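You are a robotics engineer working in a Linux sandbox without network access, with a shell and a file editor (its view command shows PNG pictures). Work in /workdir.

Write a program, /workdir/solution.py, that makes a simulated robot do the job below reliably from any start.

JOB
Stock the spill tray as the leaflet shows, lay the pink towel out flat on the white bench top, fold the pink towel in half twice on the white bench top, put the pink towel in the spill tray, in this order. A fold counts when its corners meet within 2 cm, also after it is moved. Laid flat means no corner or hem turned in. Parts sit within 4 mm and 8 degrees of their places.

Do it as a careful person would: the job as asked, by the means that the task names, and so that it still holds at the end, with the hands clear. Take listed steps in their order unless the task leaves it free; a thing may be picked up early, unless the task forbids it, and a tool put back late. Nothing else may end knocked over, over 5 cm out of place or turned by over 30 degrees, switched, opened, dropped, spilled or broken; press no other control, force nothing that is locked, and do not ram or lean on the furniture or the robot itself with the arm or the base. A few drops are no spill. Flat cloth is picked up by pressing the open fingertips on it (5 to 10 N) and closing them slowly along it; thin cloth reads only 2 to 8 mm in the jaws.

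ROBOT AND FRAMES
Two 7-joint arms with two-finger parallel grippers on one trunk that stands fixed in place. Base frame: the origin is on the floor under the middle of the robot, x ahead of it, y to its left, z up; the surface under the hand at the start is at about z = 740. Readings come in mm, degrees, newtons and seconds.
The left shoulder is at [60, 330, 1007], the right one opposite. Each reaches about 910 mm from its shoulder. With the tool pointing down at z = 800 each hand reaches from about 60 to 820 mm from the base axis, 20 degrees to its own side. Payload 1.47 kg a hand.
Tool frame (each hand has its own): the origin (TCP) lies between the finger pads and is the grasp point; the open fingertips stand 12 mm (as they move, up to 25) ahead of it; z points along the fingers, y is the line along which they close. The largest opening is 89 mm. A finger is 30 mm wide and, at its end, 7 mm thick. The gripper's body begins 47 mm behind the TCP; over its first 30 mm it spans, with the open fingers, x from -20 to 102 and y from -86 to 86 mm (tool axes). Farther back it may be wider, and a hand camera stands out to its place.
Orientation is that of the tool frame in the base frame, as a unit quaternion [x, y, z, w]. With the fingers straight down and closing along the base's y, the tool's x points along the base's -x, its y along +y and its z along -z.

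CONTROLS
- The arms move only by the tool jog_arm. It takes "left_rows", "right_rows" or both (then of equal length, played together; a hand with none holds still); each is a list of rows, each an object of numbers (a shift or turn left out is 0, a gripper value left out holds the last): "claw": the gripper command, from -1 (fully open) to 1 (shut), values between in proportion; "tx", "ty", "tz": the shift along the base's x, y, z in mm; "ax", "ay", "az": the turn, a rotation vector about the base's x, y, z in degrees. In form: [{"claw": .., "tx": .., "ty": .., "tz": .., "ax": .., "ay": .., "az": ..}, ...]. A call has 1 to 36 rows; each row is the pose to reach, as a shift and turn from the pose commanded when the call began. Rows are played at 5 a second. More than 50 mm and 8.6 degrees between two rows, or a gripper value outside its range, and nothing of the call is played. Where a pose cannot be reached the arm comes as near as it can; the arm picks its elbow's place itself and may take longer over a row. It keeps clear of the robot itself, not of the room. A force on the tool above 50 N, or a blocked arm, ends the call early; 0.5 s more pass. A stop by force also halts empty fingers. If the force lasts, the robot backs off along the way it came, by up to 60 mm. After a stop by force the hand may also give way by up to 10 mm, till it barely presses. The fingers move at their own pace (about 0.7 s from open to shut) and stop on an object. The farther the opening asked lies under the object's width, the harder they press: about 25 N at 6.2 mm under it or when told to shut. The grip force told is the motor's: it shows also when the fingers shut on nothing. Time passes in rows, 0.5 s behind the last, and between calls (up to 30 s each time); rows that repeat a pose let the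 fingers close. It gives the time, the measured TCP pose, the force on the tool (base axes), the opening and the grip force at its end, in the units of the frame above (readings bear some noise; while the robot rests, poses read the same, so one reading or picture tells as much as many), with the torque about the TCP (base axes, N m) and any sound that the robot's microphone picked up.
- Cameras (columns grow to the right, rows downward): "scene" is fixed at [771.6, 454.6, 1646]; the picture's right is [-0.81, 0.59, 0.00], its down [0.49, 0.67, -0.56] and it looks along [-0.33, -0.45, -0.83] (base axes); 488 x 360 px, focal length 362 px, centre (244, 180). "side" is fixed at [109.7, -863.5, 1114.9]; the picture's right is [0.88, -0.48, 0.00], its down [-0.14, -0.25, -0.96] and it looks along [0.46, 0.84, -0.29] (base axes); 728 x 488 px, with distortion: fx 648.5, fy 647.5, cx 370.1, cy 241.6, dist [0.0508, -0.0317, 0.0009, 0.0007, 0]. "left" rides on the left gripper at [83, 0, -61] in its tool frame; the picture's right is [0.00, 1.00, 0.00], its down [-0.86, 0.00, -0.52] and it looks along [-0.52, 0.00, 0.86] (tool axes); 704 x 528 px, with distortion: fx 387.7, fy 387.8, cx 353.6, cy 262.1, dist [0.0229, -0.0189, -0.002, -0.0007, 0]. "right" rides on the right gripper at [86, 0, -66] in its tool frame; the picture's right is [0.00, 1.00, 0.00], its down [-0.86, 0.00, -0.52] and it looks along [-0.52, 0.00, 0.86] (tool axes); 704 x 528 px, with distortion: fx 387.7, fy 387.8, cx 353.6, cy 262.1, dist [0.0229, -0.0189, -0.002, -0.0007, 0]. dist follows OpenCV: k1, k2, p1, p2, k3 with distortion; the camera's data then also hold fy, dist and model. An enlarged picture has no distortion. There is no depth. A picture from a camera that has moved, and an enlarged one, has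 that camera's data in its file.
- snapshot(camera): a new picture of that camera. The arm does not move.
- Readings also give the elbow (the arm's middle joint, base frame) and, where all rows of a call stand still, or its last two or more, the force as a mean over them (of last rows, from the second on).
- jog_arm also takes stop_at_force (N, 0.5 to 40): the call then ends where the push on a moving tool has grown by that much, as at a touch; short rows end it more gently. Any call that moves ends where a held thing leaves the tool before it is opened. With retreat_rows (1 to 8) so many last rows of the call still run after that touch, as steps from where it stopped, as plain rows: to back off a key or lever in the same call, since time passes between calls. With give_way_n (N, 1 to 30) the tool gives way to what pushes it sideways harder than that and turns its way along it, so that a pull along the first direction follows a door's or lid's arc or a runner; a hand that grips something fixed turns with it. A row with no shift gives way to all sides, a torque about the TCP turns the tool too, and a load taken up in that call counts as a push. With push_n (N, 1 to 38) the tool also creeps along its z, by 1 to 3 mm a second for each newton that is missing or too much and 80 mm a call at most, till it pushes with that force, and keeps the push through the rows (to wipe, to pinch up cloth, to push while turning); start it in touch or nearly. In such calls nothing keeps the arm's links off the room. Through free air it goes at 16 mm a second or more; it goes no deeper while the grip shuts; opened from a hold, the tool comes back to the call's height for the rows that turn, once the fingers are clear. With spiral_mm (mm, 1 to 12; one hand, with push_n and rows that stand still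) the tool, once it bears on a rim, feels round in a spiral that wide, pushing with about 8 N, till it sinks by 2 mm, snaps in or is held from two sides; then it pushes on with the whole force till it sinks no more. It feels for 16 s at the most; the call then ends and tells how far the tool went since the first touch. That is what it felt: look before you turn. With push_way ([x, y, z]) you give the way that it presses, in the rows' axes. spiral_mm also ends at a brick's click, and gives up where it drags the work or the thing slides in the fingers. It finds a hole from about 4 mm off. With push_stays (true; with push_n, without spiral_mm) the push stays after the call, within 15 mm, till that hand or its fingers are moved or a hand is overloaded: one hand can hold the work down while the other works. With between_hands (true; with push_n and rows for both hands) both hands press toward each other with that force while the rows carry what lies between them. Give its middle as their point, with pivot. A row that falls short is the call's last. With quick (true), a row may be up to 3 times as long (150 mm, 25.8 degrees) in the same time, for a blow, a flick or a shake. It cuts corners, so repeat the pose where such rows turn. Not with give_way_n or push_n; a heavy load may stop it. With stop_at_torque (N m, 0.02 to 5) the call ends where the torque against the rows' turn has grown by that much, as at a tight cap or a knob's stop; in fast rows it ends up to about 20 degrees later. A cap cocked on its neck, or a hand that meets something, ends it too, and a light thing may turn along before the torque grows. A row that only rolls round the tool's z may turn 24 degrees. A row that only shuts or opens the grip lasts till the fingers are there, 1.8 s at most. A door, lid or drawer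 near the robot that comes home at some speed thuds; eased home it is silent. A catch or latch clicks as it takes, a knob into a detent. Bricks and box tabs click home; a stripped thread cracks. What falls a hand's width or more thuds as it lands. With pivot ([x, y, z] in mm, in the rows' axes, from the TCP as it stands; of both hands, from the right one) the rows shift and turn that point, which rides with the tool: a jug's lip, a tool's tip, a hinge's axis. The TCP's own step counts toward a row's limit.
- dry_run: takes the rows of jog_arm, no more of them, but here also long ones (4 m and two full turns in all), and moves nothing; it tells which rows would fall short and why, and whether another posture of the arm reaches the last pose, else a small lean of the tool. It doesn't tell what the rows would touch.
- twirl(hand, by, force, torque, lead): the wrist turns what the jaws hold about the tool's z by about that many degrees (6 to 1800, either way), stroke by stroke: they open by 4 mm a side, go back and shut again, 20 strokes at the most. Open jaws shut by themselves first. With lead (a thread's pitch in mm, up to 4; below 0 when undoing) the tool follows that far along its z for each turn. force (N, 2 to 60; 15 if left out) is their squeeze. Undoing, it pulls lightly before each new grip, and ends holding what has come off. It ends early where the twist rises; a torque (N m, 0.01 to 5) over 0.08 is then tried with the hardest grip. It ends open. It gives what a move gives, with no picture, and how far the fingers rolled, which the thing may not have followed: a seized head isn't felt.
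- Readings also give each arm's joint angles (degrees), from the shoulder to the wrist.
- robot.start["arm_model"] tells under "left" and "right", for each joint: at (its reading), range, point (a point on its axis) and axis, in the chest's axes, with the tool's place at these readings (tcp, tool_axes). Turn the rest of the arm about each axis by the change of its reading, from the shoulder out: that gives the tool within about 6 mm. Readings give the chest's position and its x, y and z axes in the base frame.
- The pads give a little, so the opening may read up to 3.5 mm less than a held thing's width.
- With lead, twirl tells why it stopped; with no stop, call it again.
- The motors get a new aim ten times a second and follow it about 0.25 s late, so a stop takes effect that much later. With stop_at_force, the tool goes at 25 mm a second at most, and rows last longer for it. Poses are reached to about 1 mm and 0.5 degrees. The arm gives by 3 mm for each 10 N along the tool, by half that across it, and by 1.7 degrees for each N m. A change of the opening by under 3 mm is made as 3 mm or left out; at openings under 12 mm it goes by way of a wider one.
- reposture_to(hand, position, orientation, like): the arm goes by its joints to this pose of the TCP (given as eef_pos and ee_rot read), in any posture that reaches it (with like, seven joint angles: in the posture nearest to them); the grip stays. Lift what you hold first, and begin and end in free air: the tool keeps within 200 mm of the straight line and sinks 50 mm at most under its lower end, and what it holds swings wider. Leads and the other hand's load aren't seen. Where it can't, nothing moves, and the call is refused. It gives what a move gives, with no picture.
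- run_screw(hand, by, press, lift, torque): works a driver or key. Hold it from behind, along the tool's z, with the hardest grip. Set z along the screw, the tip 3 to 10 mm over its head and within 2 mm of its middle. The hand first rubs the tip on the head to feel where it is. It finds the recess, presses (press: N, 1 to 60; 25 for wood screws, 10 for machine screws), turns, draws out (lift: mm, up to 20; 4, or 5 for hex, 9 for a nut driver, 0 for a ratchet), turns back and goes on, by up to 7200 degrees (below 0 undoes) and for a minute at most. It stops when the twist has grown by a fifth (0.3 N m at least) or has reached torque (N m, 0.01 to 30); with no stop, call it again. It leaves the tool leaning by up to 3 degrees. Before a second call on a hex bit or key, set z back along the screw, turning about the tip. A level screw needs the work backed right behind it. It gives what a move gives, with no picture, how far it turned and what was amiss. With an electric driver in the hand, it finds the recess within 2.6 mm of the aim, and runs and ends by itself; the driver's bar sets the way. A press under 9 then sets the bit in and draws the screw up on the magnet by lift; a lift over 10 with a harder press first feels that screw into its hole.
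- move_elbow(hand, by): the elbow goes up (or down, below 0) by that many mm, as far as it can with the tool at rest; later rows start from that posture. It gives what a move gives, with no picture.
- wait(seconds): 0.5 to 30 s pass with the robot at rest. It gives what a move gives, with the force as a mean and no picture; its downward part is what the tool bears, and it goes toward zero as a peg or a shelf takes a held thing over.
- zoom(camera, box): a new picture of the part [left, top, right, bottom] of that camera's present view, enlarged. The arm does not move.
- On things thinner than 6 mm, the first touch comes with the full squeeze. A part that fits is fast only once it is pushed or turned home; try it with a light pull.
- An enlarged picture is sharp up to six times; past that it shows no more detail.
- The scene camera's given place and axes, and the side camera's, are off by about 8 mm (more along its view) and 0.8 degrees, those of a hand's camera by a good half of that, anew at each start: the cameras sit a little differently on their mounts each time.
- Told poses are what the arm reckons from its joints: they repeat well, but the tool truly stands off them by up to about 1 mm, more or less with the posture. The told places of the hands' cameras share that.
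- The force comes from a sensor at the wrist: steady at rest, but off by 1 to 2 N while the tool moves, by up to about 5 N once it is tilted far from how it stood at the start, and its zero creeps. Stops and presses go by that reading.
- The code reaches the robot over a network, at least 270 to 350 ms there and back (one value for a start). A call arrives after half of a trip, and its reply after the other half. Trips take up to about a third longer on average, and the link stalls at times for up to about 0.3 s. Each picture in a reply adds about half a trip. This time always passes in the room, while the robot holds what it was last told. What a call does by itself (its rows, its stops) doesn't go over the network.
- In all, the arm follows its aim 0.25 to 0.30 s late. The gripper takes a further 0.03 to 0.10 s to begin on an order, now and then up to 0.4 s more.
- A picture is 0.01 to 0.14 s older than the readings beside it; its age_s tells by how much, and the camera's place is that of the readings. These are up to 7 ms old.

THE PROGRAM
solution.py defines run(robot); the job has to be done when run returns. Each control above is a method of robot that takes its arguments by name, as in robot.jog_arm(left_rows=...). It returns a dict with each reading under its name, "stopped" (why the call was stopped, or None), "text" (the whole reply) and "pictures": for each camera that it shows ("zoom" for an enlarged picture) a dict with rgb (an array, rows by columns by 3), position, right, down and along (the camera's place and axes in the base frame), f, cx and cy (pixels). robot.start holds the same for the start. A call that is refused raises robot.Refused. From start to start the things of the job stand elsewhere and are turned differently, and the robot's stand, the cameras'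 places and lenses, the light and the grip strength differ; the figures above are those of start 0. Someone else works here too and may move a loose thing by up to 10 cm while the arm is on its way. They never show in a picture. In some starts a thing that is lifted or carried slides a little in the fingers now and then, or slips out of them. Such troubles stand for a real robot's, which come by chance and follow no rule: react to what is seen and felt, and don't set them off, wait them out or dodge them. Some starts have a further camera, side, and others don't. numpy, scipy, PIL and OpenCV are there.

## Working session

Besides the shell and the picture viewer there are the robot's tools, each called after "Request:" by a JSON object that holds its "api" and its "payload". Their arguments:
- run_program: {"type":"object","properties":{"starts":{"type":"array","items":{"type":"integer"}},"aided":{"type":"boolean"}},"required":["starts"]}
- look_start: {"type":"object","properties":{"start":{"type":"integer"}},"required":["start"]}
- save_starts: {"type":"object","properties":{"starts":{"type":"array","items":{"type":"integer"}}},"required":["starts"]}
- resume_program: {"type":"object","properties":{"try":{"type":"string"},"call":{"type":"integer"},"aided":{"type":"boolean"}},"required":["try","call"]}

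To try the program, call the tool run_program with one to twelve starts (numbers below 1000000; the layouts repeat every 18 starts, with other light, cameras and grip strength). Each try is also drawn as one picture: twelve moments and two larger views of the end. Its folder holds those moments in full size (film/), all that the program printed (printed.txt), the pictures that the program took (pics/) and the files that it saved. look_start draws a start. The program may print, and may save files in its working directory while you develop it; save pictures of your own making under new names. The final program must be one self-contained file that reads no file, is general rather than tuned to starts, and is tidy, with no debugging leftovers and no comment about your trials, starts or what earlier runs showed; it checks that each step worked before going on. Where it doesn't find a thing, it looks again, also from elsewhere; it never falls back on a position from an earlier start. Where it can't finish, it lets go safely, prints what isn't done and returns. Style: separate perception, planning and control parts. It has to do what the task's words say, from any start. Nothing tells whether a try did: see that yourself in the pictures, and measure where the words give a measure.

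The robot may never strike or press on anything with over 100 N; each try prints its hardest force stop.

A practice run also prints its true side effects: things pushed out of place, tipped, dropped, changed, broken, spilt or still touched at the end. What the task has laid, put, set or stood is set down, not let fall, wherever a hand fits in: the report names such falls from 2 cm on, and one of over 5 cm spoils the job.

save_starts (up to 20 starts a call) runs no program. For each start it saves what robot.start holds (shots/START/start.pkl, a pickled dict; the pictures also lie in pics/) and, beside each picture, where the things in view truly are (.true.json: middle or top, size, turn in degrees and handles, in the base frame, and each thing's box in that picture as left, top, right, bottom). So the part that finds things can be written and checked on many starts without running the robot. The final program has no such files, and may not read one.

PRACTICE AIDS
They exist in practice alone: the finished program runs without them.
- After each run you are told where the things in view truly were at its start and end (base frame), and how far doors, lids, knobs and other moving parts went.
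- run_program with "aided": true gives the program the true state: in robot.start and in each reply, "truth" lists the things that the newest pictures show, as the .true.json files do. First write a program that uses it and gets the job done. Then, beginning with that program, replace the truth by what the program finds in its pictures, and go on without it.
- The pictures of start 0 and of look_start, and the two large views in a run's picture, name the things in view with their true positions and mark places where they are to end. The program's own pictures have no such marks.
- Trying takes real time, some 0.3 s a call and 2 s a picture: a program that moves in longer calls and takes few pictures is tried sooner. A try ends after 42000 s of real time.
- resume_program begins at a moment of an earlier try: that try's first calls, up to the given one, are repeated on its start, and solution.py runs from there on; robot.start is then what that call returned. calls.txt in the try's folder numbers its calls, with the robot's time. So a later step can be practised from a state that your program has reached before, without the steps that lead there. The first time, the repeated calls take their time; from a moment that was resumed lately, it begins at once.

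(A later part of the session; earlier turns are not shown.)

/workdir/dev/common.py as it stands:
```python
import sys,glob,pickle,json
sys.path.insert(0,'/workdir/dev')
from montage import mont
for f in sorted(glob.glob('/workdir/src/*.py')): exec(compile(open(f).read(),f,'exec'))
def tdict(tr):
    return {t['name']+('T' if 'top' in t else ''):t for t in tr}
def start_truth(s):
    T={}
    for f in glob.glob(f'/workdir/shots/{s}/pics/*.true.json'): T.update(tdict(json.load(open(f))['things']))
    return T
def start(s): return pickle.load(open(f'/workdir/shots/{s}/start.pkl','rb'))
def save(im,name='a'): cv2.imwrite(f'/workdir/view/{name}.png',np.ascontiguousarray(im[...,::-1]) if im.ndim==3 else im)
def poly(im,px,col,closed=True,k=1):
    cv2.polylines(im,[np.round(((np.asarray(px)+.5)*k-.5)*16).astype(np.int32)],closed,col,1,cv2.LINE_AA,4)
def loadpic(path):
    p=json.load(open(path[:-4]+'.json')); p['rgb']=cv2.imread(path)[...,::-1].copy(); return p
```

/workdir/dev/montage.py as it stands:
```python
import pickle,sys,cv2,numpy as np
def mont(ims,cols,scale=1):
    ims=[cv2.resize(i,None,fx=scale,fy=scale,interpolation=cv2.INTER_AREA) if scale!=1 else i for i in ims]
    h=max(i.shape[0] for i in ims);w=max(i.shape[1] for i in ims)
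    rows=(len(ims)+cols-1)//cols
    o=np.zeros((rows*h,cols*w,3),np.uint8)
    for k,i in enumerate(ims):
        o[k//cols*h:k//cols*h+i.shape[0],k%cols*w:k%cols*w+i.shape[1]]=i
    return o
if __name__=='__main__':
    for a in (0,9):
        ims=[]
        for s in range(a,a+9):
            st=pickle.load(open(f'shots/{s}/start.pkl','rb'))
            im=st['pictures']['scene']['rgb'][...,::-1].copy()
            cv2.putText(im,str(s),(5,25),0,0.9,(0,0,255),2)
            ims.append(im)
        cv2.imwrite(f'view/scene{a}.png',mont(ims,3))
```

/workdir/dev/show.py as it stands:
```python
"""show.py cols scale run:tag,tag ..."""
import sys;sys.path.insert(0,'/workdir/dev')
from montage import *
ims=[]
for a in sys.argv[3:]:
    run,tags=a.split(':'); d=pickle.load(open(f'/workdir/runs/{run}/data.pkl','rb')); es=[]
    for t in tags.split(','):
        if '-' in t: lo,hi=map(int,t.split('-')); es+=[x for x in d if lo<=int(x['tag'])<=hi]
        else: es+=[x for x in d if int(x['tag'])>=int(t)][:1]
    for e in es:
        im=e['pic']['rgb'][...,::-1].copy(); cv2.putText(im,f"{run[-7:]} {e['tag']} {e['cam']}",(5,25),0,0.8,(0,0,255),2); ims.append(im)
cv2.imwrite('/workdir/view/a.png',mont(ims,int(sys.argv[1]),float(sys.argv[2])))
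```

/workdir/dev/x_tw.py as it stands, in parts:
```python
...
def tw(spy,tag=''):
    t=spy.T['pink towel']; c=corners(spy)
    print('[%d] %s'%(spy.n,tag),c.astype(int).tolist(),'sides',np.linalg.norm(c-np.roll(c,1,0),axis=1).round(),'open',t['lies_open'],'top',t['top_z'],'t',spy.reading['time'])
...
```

```bash
cd /workdir && for r in 023 024 025; do echo == $r; cat runs/${r}_start0/log.txt | cut -c1-200; done; python3 dev/show.py 5 0.5 023_start0:3-40 024_start0:3-40 025_start0:3-40
```

```text
== 023
  corners rel [[0, 0, 0], [0, -12, 19], [-1, 3, 13], [7, 1, 9]] max 15.0
pinch left [500.8, 298.7, 778.6] 18.5 24.8 [0.5, -0.8, 9.1] None
[8]  [[538, 318, 743], [534, 307, 761], [534, 321, 757], [544, 318, 752]] sides [11. 21. 15. 12.] open 0.21 top 784.0 t 550.4
  corners rel [[0, 0, 0], [-4, -11, 18], [-4, 3, 14], [6, 0, 9]] max 14.9
[10]  [[513, 170, 905], [530, 160, 928], [527, 175, 925], [522, 169, 905]] sides [ 9. 30. 16. 21.] open 0.1 top 978.0 t 554.6
  corners rel [[0, 0, 0], [17, -10, 23], [14, 5, 20], [9, -1, 0]] max 19.7
[12]  [[533, 316, 743], [534, 309, 761], [532, 323, 755], [540, 317, 749]] sides [ 9. 19. 15. 12.] open 0.19 top 792.0 t 559.7
  corners rel [[0, 0, 0], [1, -7, 18], [-1, 7, 12], [7, 1, 6]] max 14.1
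  corners rel [[0, 0, 0], [5, -10, 18], [-2, 6, 13], [6, 1, 8]] max 17.5
[14]  [[554, 327, 743], [559, 317, 761], [552, 333, 756], [560, 328, 751]] sides [10. 21. 18. 11.] open 0.24 top 782.0 t 564.5
  corners rel [[0, 0, 0], [5, -10, 18], [-2, 6, 13], [6, 1, 8]] max 17.5
REAL 181 {'snapshot': 2, 'jog_arm': 164, 'reposture_to': 3, 'zoom': 12} 7 pics
== 024
  corners rel [[0, 0, 0], [0, -12, 19], [-1, 3, 13], [7, 1, 9]] max 15.0
pinch left [528.1, 298.6, 777.1] 16.7 23.6 [-0.4, 0.2, 9.0] None
[8]  [[553, 319, 742], [546, 307, 750], [547, 322, 750], [558, 318, 748]] sides [ 8. 16. 15. 12.] open 0.22 top 779.0 t 550.6
  corners rel [[0, 0, 0], [-7, -12, 8], [-6, 3, 8], [5, -1, 6]] max 16.3
[10]  [[546, 166, 912], [549, 155, 941], [550, 171, 939], [556, 167, 924]] sides [16. 31. 16. 17.] open 0.11 top 973.0 t 554.6
  corners rel [[0, 0, 0], [3, -11, 29], [4, 5, 27], [10, 1, 12]] max 16.0
[12]  [[552, 309, 742], [545, 304, 758], [546, 319, 756], [556, 313, 747]] sides [ 8. 18. 15. 15.] open 0.21 top 789.0 t 559.4
  corners rel [[0, 0, 0], [-7, -5, 16], [-6, 10, 14], [4, 4, 5]] max 15.0
  corners rel [[0, 0, 0], [-3, 2, 18], [-7, 12, 13], [4, 5, 4]] max 13.9
[14]  [[560, 308, 743], [556, 316, 763], [552, 327, 756], [562, 321, 748]] sides [14. 22. 14. 14.] open 0.24 top 784.0 t 564.3
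  corners rel [[0, 0, 0], [-4, 8, 20], [-8, 19, 13], [2, 13, 5]] max 20.6
REAL 156 {'snapshot': 2, 'jog_arm': 140, 'reposture_to': 3, 'zoom': 11} 7 pics
== 025
  corners rel [[0, 0, 0], [0, -12, 19], [-1, 3, 13], [7, 1, 9]] max 15.0
pinch left [540.6, 287.3, 776.8] 9.7 24.0 [0.8, -0.5, 8.6] None
[8]  [[568, 323, 743], [558, 304, 774], [563, 323, 766], [573, 322, 755]] sides [13. 38. 21. 15.] open 0.22 top 775.0 t 548.6
  corners rel [[0, 0, 0], [-10, -19, 31], [-5, 0, 23], [5, -1, 12]] max 23.4
[10]  [[563, 292, 743], [562, 154, 968], [567, 174, 960], [570, 290, 755]] sides [ 14. 264.  22. 236.] open 0.25 top 969.0 t 552.5
  corners rel [[0, 0, 0], [-1, -138, 225], [4, -118, 217], [7, -2, 12]] max 138.0
[12]  [[570, 270, 743], [559, 304, 782], [564, 323, 773], [577, 269, 755]] sides [14. 53. 22. 58.] open 0.23 top 783.0 t 557.5
  corners rel [[0, 0, 0], [-11, 34, 39], [-6, 53, 30], [7, -1, 12]] max 55.5
  corners rel [[0, 0, 0], [-12, 49, 20], [-9, 60, 6], [6, -1, 12]] max 62.8
[14]  [[581, 259, 743], [564, 314, 763], [568, 321, 747], [588, 257, 755]] sides [14. 61. 18. 68.] open 0.25 top 778.0 t 562.5
  corners rel [[0, 0, 0], [-17, 55, 20], [-13, 62, 4], [7, -2, 12]] max 67.1
REAL 152 {'snapshot': 2, 'jog_arm': 138, 'reposture_to': 1, 'zoom': 10} 7 pics
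```

View /workdir/view/a.png

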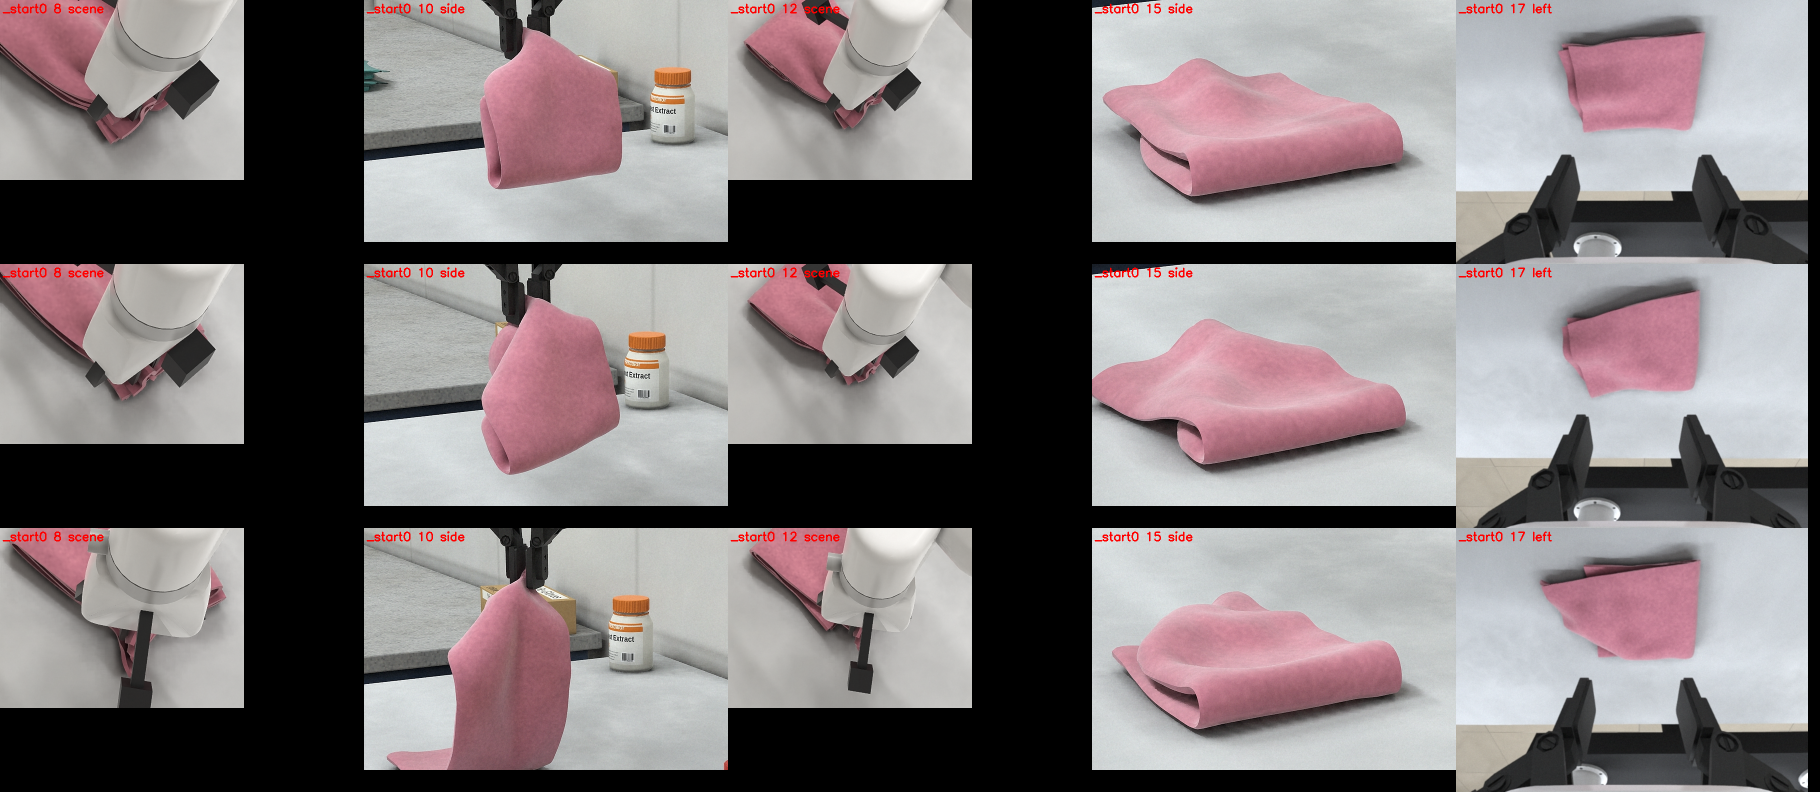

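```bash
cd /workdir && for r in 005_start3 005_start4 004_start8 005_start2; do echo == $r; grep -E "inhand|stopped|insert|carry|relay|STOCKED|Error|Trouble" runs/$r/log.txt | cut -c1-150 | head -48; done; python3 dev/show.py 4 0.6 005_start3:38,42,85,89 005_start4:137,141 004_start8:51,54
```

```text
== 005_start3
carry None 38.4
  [38] inhand [-2.5  0.7  4.1] 0 tray [-0.8 -1.9] 0.4 z740 tilt0
  [42] inhand [-2.9  0.5  4.9] 0 tray [-0.5 -2. ] 0.4 z740 tilt0
  [43] stopped: stopped in row 11 (right hand): the force on the tool changed by as much as was asked; the
insert True [ 0.6 -0.3  4.5] [-0.3 -0.3 -0.1]
STOCKED disinfectant bottle [-0. -2.] -10.6 z744 tilt0 88.5 46
relay None 47.2
  [57] stopped: stopped in row 7 (left hand): the force on the tool changed by as much as was asked; the c
carry None 48.8
  [85] inhand [-28.3   3.8  31.9] 37 tray [-0.7 -1.9] 0.2 z740 tilt0
  [89] inhand [-45.7   3.  -11.9] 111 tray [-0.7 -1. ] -0.2 z740 tilt0
  [90] stopped: stopped in row 11 (right hand): the force on the tool changed by as much as was asked; the
insert True [-0.2  0.  -0.7] [-1.4 -1.9 -1. ]
STOCKED absorbent shaker [-54.3 -11.9] -23.2 z736 tilt54 175.9 93
relay None 45.2
  [104] stopped: stopped in row 8 (left hand): the force on the tool changed by as much as was asked; the c
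carry None 45.2
  [117] inhand [-2.1  0.2 -0.4] 1 tray [-0.4 -0.8] -0.2 z740 tilt0
  [121] inhand [-1.5  0.5  0.6] 0 tray [-0.4 -0.9] -0.3 z740 tilt0
  [122] stopped: stopped in row 12 (right hand): the force on the tool changed by as much as was asked; the
insert True [-1.1 -0.1  0.4] [ 0.2 -0.3  0.2]
STOCKED glove pack [-0.5 -2.1] -0.3 z744 tilt0 234.5 125
carry None 32.0
  [134] inhand [-2.5  0.4  0.5] 0 tray [-0.2 -0.7] -0.3 z740 tilt0
  [138] inhand [-1.8 -0.1 -0.3] 0 tray [-0.5 -0.8] -0.3 z740 tilt0
  [139] stopped: stopped in row 12 (right hand): the force on the tool changed by as much as was asked; the
insert True [-0.3 -0.4  0.1] [0.2 0.1 0.2]
STOCKED waste bag roll [-0.1 -1.3] -44.3 z744 tilt0 267.6 142
carry None 35.2
  [153] inhand [-0.9 -0.6 -0.1] 1 tray [-0.6 -0.8] -0.3 z740 tilt0
  [157] inhand [-0.8 -0.2 -0.4] 1 tray [-0.6 -0.3] -0.2 z740 tilt0
  [158] stopped: stopped in row 12 (right hand): the force on the tool changed by as much as was asked; the
insert True [-0.2  0.2 -0.6] [0.2 0.1 0.4]
STOCKED wipe pack [-0.2  0.6] 0.8 z744 tilt0 302.3 161
== 005_start4
  [37] stopped: stopped in row 14 (right hand): the held thing left the tool; the commanded pose is now th
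carry stopped in row 14 (right hand): the held thing left the tool; the commanded pose is now the measured one 32.8
  [38] inhand [ -8.2 -80.1 126.3] 1 tray [-0.7  0.1] 0.1 z740 tilt0
  [42] inhand [ -50.4 -153.7   50.8] 0 tray [-0.9 -0.1] 0.2 z740 tilt0
insert False [ 0.4  0.2 -5.3] [0.2 0.2 0.4]
STOCKED disinfectant bottle [  54.1 -152.6] -32.8 z744 tilt0 80.2 46
relay None 48.1
  [55] stopped: stopped in row 8 (left hand): the force on the tool changed by as much as was asked; the c
carry None 47.2
  [70] inhand [-0.2 -0.2 -0.2] 0 tray [-1.1  0.2] 0.2 z740 tilt0
  [74] inhand [-0.   0.3  0.6] 1 tray [-1.1  0.2] 0.2 z740 tilt0
  [75] stopped: stopped in row 11 (right hand): the force on the tool changed by as much as was asked; the
insert True [-0.1  0.2  0.2] [0.1 0.1 1.1]
STOCKED absorbent shaker [-0.1  0.6] 34.2 z744 tilt0 140.8 78
relay None 27.5
  [91] stopped: stopped in row 8 (left hand): the force on the tool changed by as much as was asked; the c
carry None 45.1
  [106] inhand [ 0.6  0.4 -0.3] 1 tray [-0.9 -0.2] 0.1 z740 tilt0
  [109] inhand [0.8 0.6 0.4] 0 tray [-0.9 -0.2] 0.1 z740 tilt0
  [110] stopped: stopped in row 11 (right hand): the force on the tool changed by as much as was asked; the
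insert True [ 0.1 -0.4  0.2] [-0.5  0.5 -0.5]
STOCKED glove pack [-1.5  0.2] 0.1 z744 tilt0 204.2 113
relay None 31.9
  [124] stopped: stopped in row 8 (left hand): the force on the tool changed by as much as was asked; the c
carry None 31.3
  [137] inhand [-0.  -0.2 19.6] 1 tray [-0.7  0.1] 0.1 z740 tilt0
  [141] inhand [ 0.4  0.6 19.5] 0 tray [-0.7  0.1] 0.1 z740 tilt0
  [142] stopped: stopped in row 8 (right hand): the force on the tool changed by as much as was asked; the 
insert True [-0.1  0.3 19.9] [0.1 0.  0.6]
STOCKED waste bag roll [0.2 2.6] 31.1 z744 tilt0 278.8 146
relay None 35.3
  [157] stopped: stopped in row 7 (left hand): the force on the tool changed by as much as was asked; the c
    st.stock(it); print('STOCKED',it.name,spy.err(it.name,w.world.pocket(it),90),w.rig.reading['time'],spy.n)
    raise Trouble(f"the pocket of the {item.name} is out of reach")
<run_path>.Trouble: the pocket of the wipe pack is out of reach
== 004_start8
== 005_start2
relay None 38.7
  [37] stopped: stopped in row 8 (left hand): the force on the tool changed by as much as was asked; the c
    st.stock(it); print('STOCKED',it.name,spy.err(it.name,w.world.pocket(it),90),w.rig.reading['time'],spy.n)
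    raise Trouble(f"the pocket of the {item.name} is out of reach")
<run_path>.Trouble: the pocket of the disinfectant bottle is out of reachgrep: runs/004_start8/log.txt: No such file or directory
```

View /workdir/view/a.png

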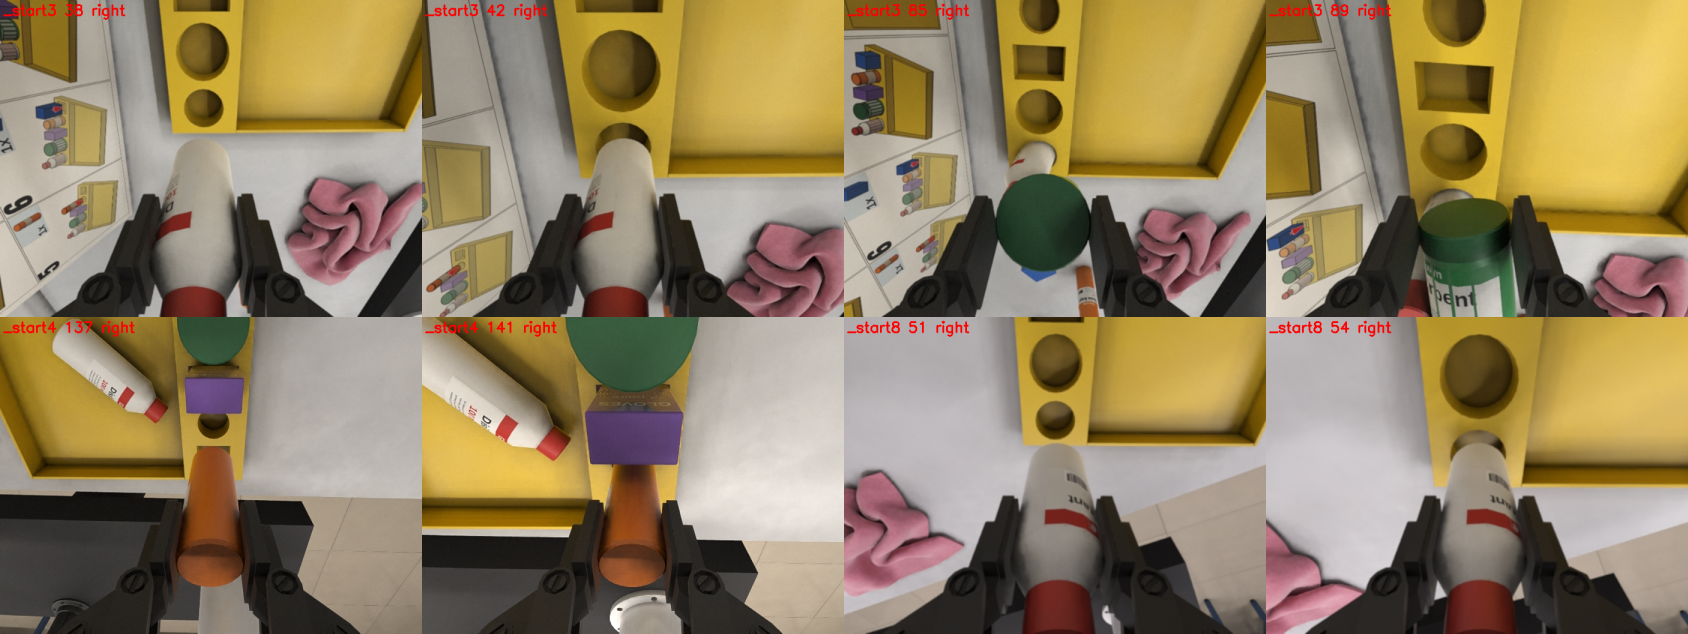

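```bash
cd /workdir && cat dev/t3.py | head -20; cat dev/x_e1.py; python3 - <<'EOF'
import sys;sys.path.insert(0,'dev')
from common import *
for s in range(18):
    T=start_truth(s); t=T.get('spill tray'); l=T.get('leaflet'); b=T.get('white bench topT'); tw=T.get('pink towel')
    print(s,'tray',np.round(t['centre'][:2]),round(t['yaw']),'leaf',np.round(l['centre'][:2]),round(l['yaw']),'front',round(b['top'][0]-350),'by',round(b['top'][1]),'c',np.array(tw['own_corners']).astype(int).tolist())
print(T['disinfectant bottle'])
EOF
python3 - <<'EOF'
import cv2,glob
ims=[]
for s in (0,2,5):
    f=glob.glob(f'/workdir/shots/{s}/pics/*side.png')
    if f: ims.append(cv2.resize(cv2.imread(f[0])[120:400,100:600],None,fx=1.6,fy=1.6,interpolation=cv2.INTER_CUBIC))
cv2.imwrite('/workdir/view/a.png',cv2.hconcat(ims[:2]))
EOF
```

```text
exec(open('/workdir/dev/common.py').read())
import time
np.set_printoptions(suppress=True,linewidth=200,precision=2)
def dview(e,mount=None):
    h=e['cam']; r=e['reading']
    hp=Pose.from_axes(r[h+'_eef_pos'],Rotation.from_quat(r[h+'_ee_rot']).as_matrix(),0) if h in HANDS else None
    return View(e['pic'],mount,hp,r.get(h+'_opening'))
if __name__=='__main__':
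  for s in range(18):
    T=start_truth(s); t=T['spill tray']; t0=time.process_time()
    p=spot_tray(View(start(s)['pictures']['scene']))
    print(s,p and (p.xy-t['centre'][:2],wrap(p.yaw-t['yaw'])),round(time.process_time()-t0,2))
  for s in (0,4,8):
    d=pickle.load(open(f'runs/003_start{s}/data.pkl','rb'))
    T=start_truth(s); t=T['spill tray']
    vs=[dview(d[i]) for i in range(4)]
    p0=spot_tray(View(start(s)['pictures']['scene']))
    ps=[spot_tray(v,p0) for v in vs]
    print([(p.xy-t['centre'][:2],wrap(p.yaw-t['yaw'])) for p in ps])
    p=Place(np.mean([p.xy for p in ps],0),np.mean([p.yaw for p in ps])); t0=time.process_time()
def run(robot):
    spy,w,rig=S0(robot)
    try:
        spy.fixed={c:rig.call('snapshot',camera=c)['pictures'][c] for c in('side','scene')}
        tw(spy); c=corners(spy); mid=np.array(spy.T['pink towel']['centre'])
        # right takes corner 2, left corner 3
        d2=unit((mid-c[2])[:2]); d3=unit((mid-c[3])[:2])
        pr=Pose(at_height(c[2][:2]+18*d2,850),wound('right',c[2],bearing(d2)))
        pl=Pose(at_height(c[3][:2]+18*d3,850),wound('left',c[3],bearing(d3)))
        print(pr,pl)
        rig.move('right',pr.at_z(1000),pr); rig.look('right')
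        pinch(rig,{'right':pr}); rig.look('right'); zoom_on(rig,'side',c[2],70); tw(spy)
        rig.move('left',pl.at_z(1000),pl); rig.look('left')
        pinch(rig,{'left':pl}); rig.look('left'); tw(spy)
        rig.follow({'left':[pl.at_z(820)],'right':[pr.at_z(820)]},speed=100); rig.look('left'); rig.look('right'); zoom_on(rig,'side',c[2]+[0,0,50],70); tw(spy)
        L=Pose(np.array([480,230,1120.]),pl.yaw); R=Pose(np.array([480,-30,1120.]),pr.yaw)
        rig.follow({'left':[L],'right':[R]},speed=150); zoom_on(rig,'side',[480,100,950],250); zoom_on(rig,'scene',[480,100,950],250); tw(spy)
        print(rig.force('left'),rig.force('right'),rig.opening('left'),rig.opening('right'))
        for k in range(5):
            L=L.shifted([0,4]); R=R.shifted([0,-4]); rig.follow({'left':[L]*3,'right':[R]*3}); tw(spy)
            print(L.pos[1]-R.pos[1],rig.force('left'),rig.force('right'),rig.opening('left'),rig.opening('right'))
            if abs(rig.force('left')[1]-rig.force('right')[1])>4: break
        zoom_on(rig,'side',[480,100,950],250); rig.look('left'); rig.look('right')
        rig.follow({'left':[L.shifted([160,0,-50]),L.shifted([160,0,-90]),L.shifted([-130,0,-340])],'right':[R.shifted([160,0,-50]),R.shifted([160,0,-90]),R.shifted([-130,0,-340])]},speed=120)
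        zoom_on(rig,'side',[480,100,780],200); tw(spy)
        rig.grip({'left':40,'right':40})
        rig.follow({h:[rig.pose(h).shifted([0,0,100])] for h in HANDS}); tw(spy)
        w.park('right')
        w.look_from_above('left',viewing('left',[480,100,740],430,180)); tw(spy)
    except Exception: traceback.print_exc(file=__import__('sys').stdout)
    spy.dump()
0 tray [ 490. -303.] -81 leaf [ 799. -242.] -96 front 278 by -30 c [[483, 97, 743], [551, -11, 743], [387, -33, 743], [435, 246, 743]]Traceback (most recent call last):
  File "<stdin>", line 5, in <module>
TypeError: 'NoneType' object is not subscriptable
```

View /workdir/view/a.png

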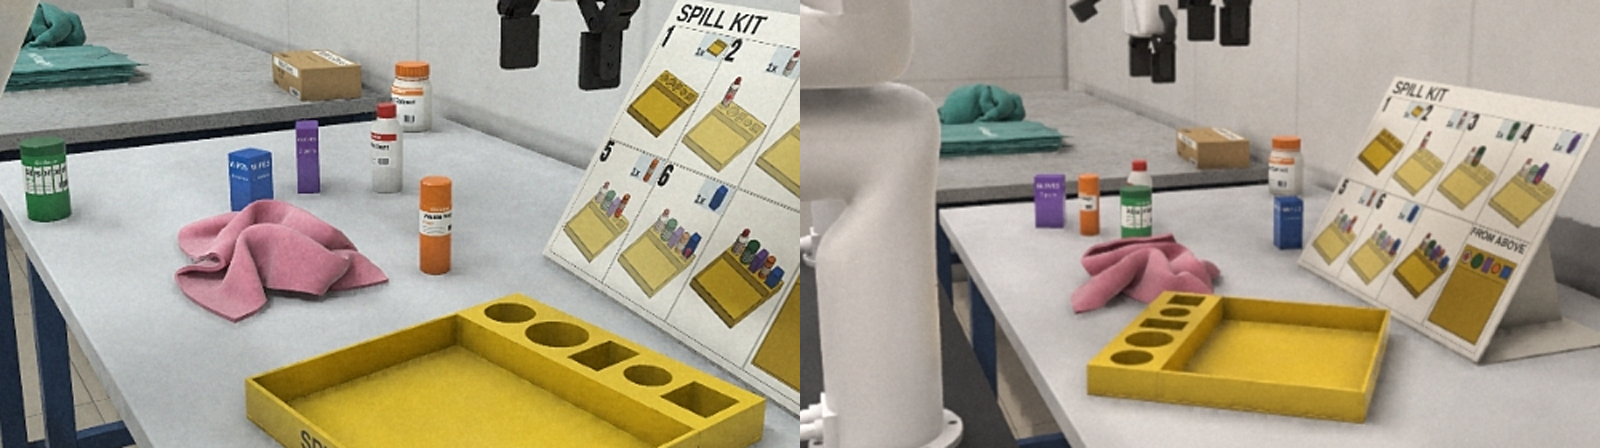

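```bash
cd /workdir && python3 - <<'EOF'
import sys;sys.path.insert(0,'dev')
from common import *
for s in range(18):
    T=start_truth(s); t=T.get('spill tray'); l=T.get('leaflet'); b=T.get('white bench topT'); tw=T.get('pink towel')
    print(s,'tray',t and (np.round(t['centre'][:2]).astype(int).tolist(),round(t['yaw'])),'leaf',l and (np.round(l['centre'][:2]).astype(int).tolist(),round(l['yaw'])),'front',b and (round(b['top'][0]-350),round(b['top'][1])),tw and np.array(tw['own_corners']).astype(int).tolist())
print(T['disinfectant bottle'])
EOF
python3 dev/show.py 4 0.6 005_start0:25-36 >/dev/null
```

```text
0 tray ([490, -303], -81) leaf ([799, -242], -96) front (278, -30) [[483, 97, 743], [551, -11, 743], [387, -33, 743], [435, 246, 743]]
1 tray ([484, -271], 16) leaf None front (278, -80) [[440, -5, 743], [484, -128, 743], [335, -146, 743], [368, 123, 743]]
2 tray ([429, -270], 54) leaf ([740, -155], -89) front (228, -80) [[448, 39, 743], [465, -98, 743], [296, -46, 743], [453, 50, 806]]
3 tray ([477, -353], -91) leaf ([770, -295], -96) front (228, -130) [[371, -8, 743], [414, -140, 743], [258, -130, 746], [331, 135, 761]]
4 tray ([388, -199], -179) leaf ([737, -85], -92) front (228, -30) [[414, 114, 743], [454, -22, 743], [296, -16, 743], [369, 263, 743]]
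5 tray ([544, -403], 38) leaf None front (328, -130) [[481, 65, 743], [559, -49, 743], [397, -85, 743], [471, 85, 805]]
6 tray ([459, -249], 113) leaf ([750, -210], -91) front (228, -80) [[378, 67, 743], [414, -67, 743], [264, -63, 743], [337, 101, 777]]
7 tray ([535, -371], 117) leaf None front (328, -130) [[540, 43, 743], [610, -70, 743], [456, -109, 743], [522, 76, 806]]
8 tray ([554, -505], -27) leaf None front (328, -130) [[483, -9, 743], [546, -127, 743], [380, -135, 743], [472, 124, 743]]
9 tray ([578, -310], 1) leaf None front (328, -180) [[503, -28, 743], [553, -155, 743], [384, -170, 743], [480, -6, 794]]
10 tray ([552, -402], 26) leaf None front (328, -130) [[476, -41, 743], [507, -177, 743], [361, -170, 743], [433, -14, 794]]
11 tray ([464, -403], -169) leaf ([767, -200], -89) front (228, -80) [[351, 64, 743], [411, -63, 743], [251, -76, 743], [391, 77, 787]]
12 tray ([457, -449], -4) leaf ([754, -289], -99) front (228, -80) [[408, 85, 743], [495, -24, 743], [322, -46, 743], [365, 104, 793]]
13 tray ([446, -359], -130) leaf ([758, -350], -90) front (228, -130) [[464, 27, 743], [524, -104, 743], [376, -128, 744], [425, 167, 743]]
14 tray ([505, -258], -137) leaf None front (278, 20) [[442, 144, 743], [466, 2, 743], [324, 16, 743], [449, 182, 783]]
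15 tray ([538, -334], -130) leaf None front (328, -30) [[502, 70, 743], [590, -48, 743], [444, -83, 743], [509, 66, 805]]
16 tray ([452, -265], -165) leaf ([768, -246], -98) front (228, -80) [[349, 77, 743], [401, -48, 743], [264, -56, 743], [294, 205, 786]]
17 tray ([438, -263], -85) leaf ([728, -194], -97) front (228, -80) [[403, 72, 743], [453, -55, 743], [284, -71, 743], [380, 94, 794]]
{'name': 'disinfectant bottle', 'centre': [719.0, 172.0, 796.0], 'size': [40.0, 40.0, 112.0], 'yaw': 117.0, 'tilt': 0, 'foot_top_z': [740.0, 852.0], 'box': [354, 369, 393, 477]}
```

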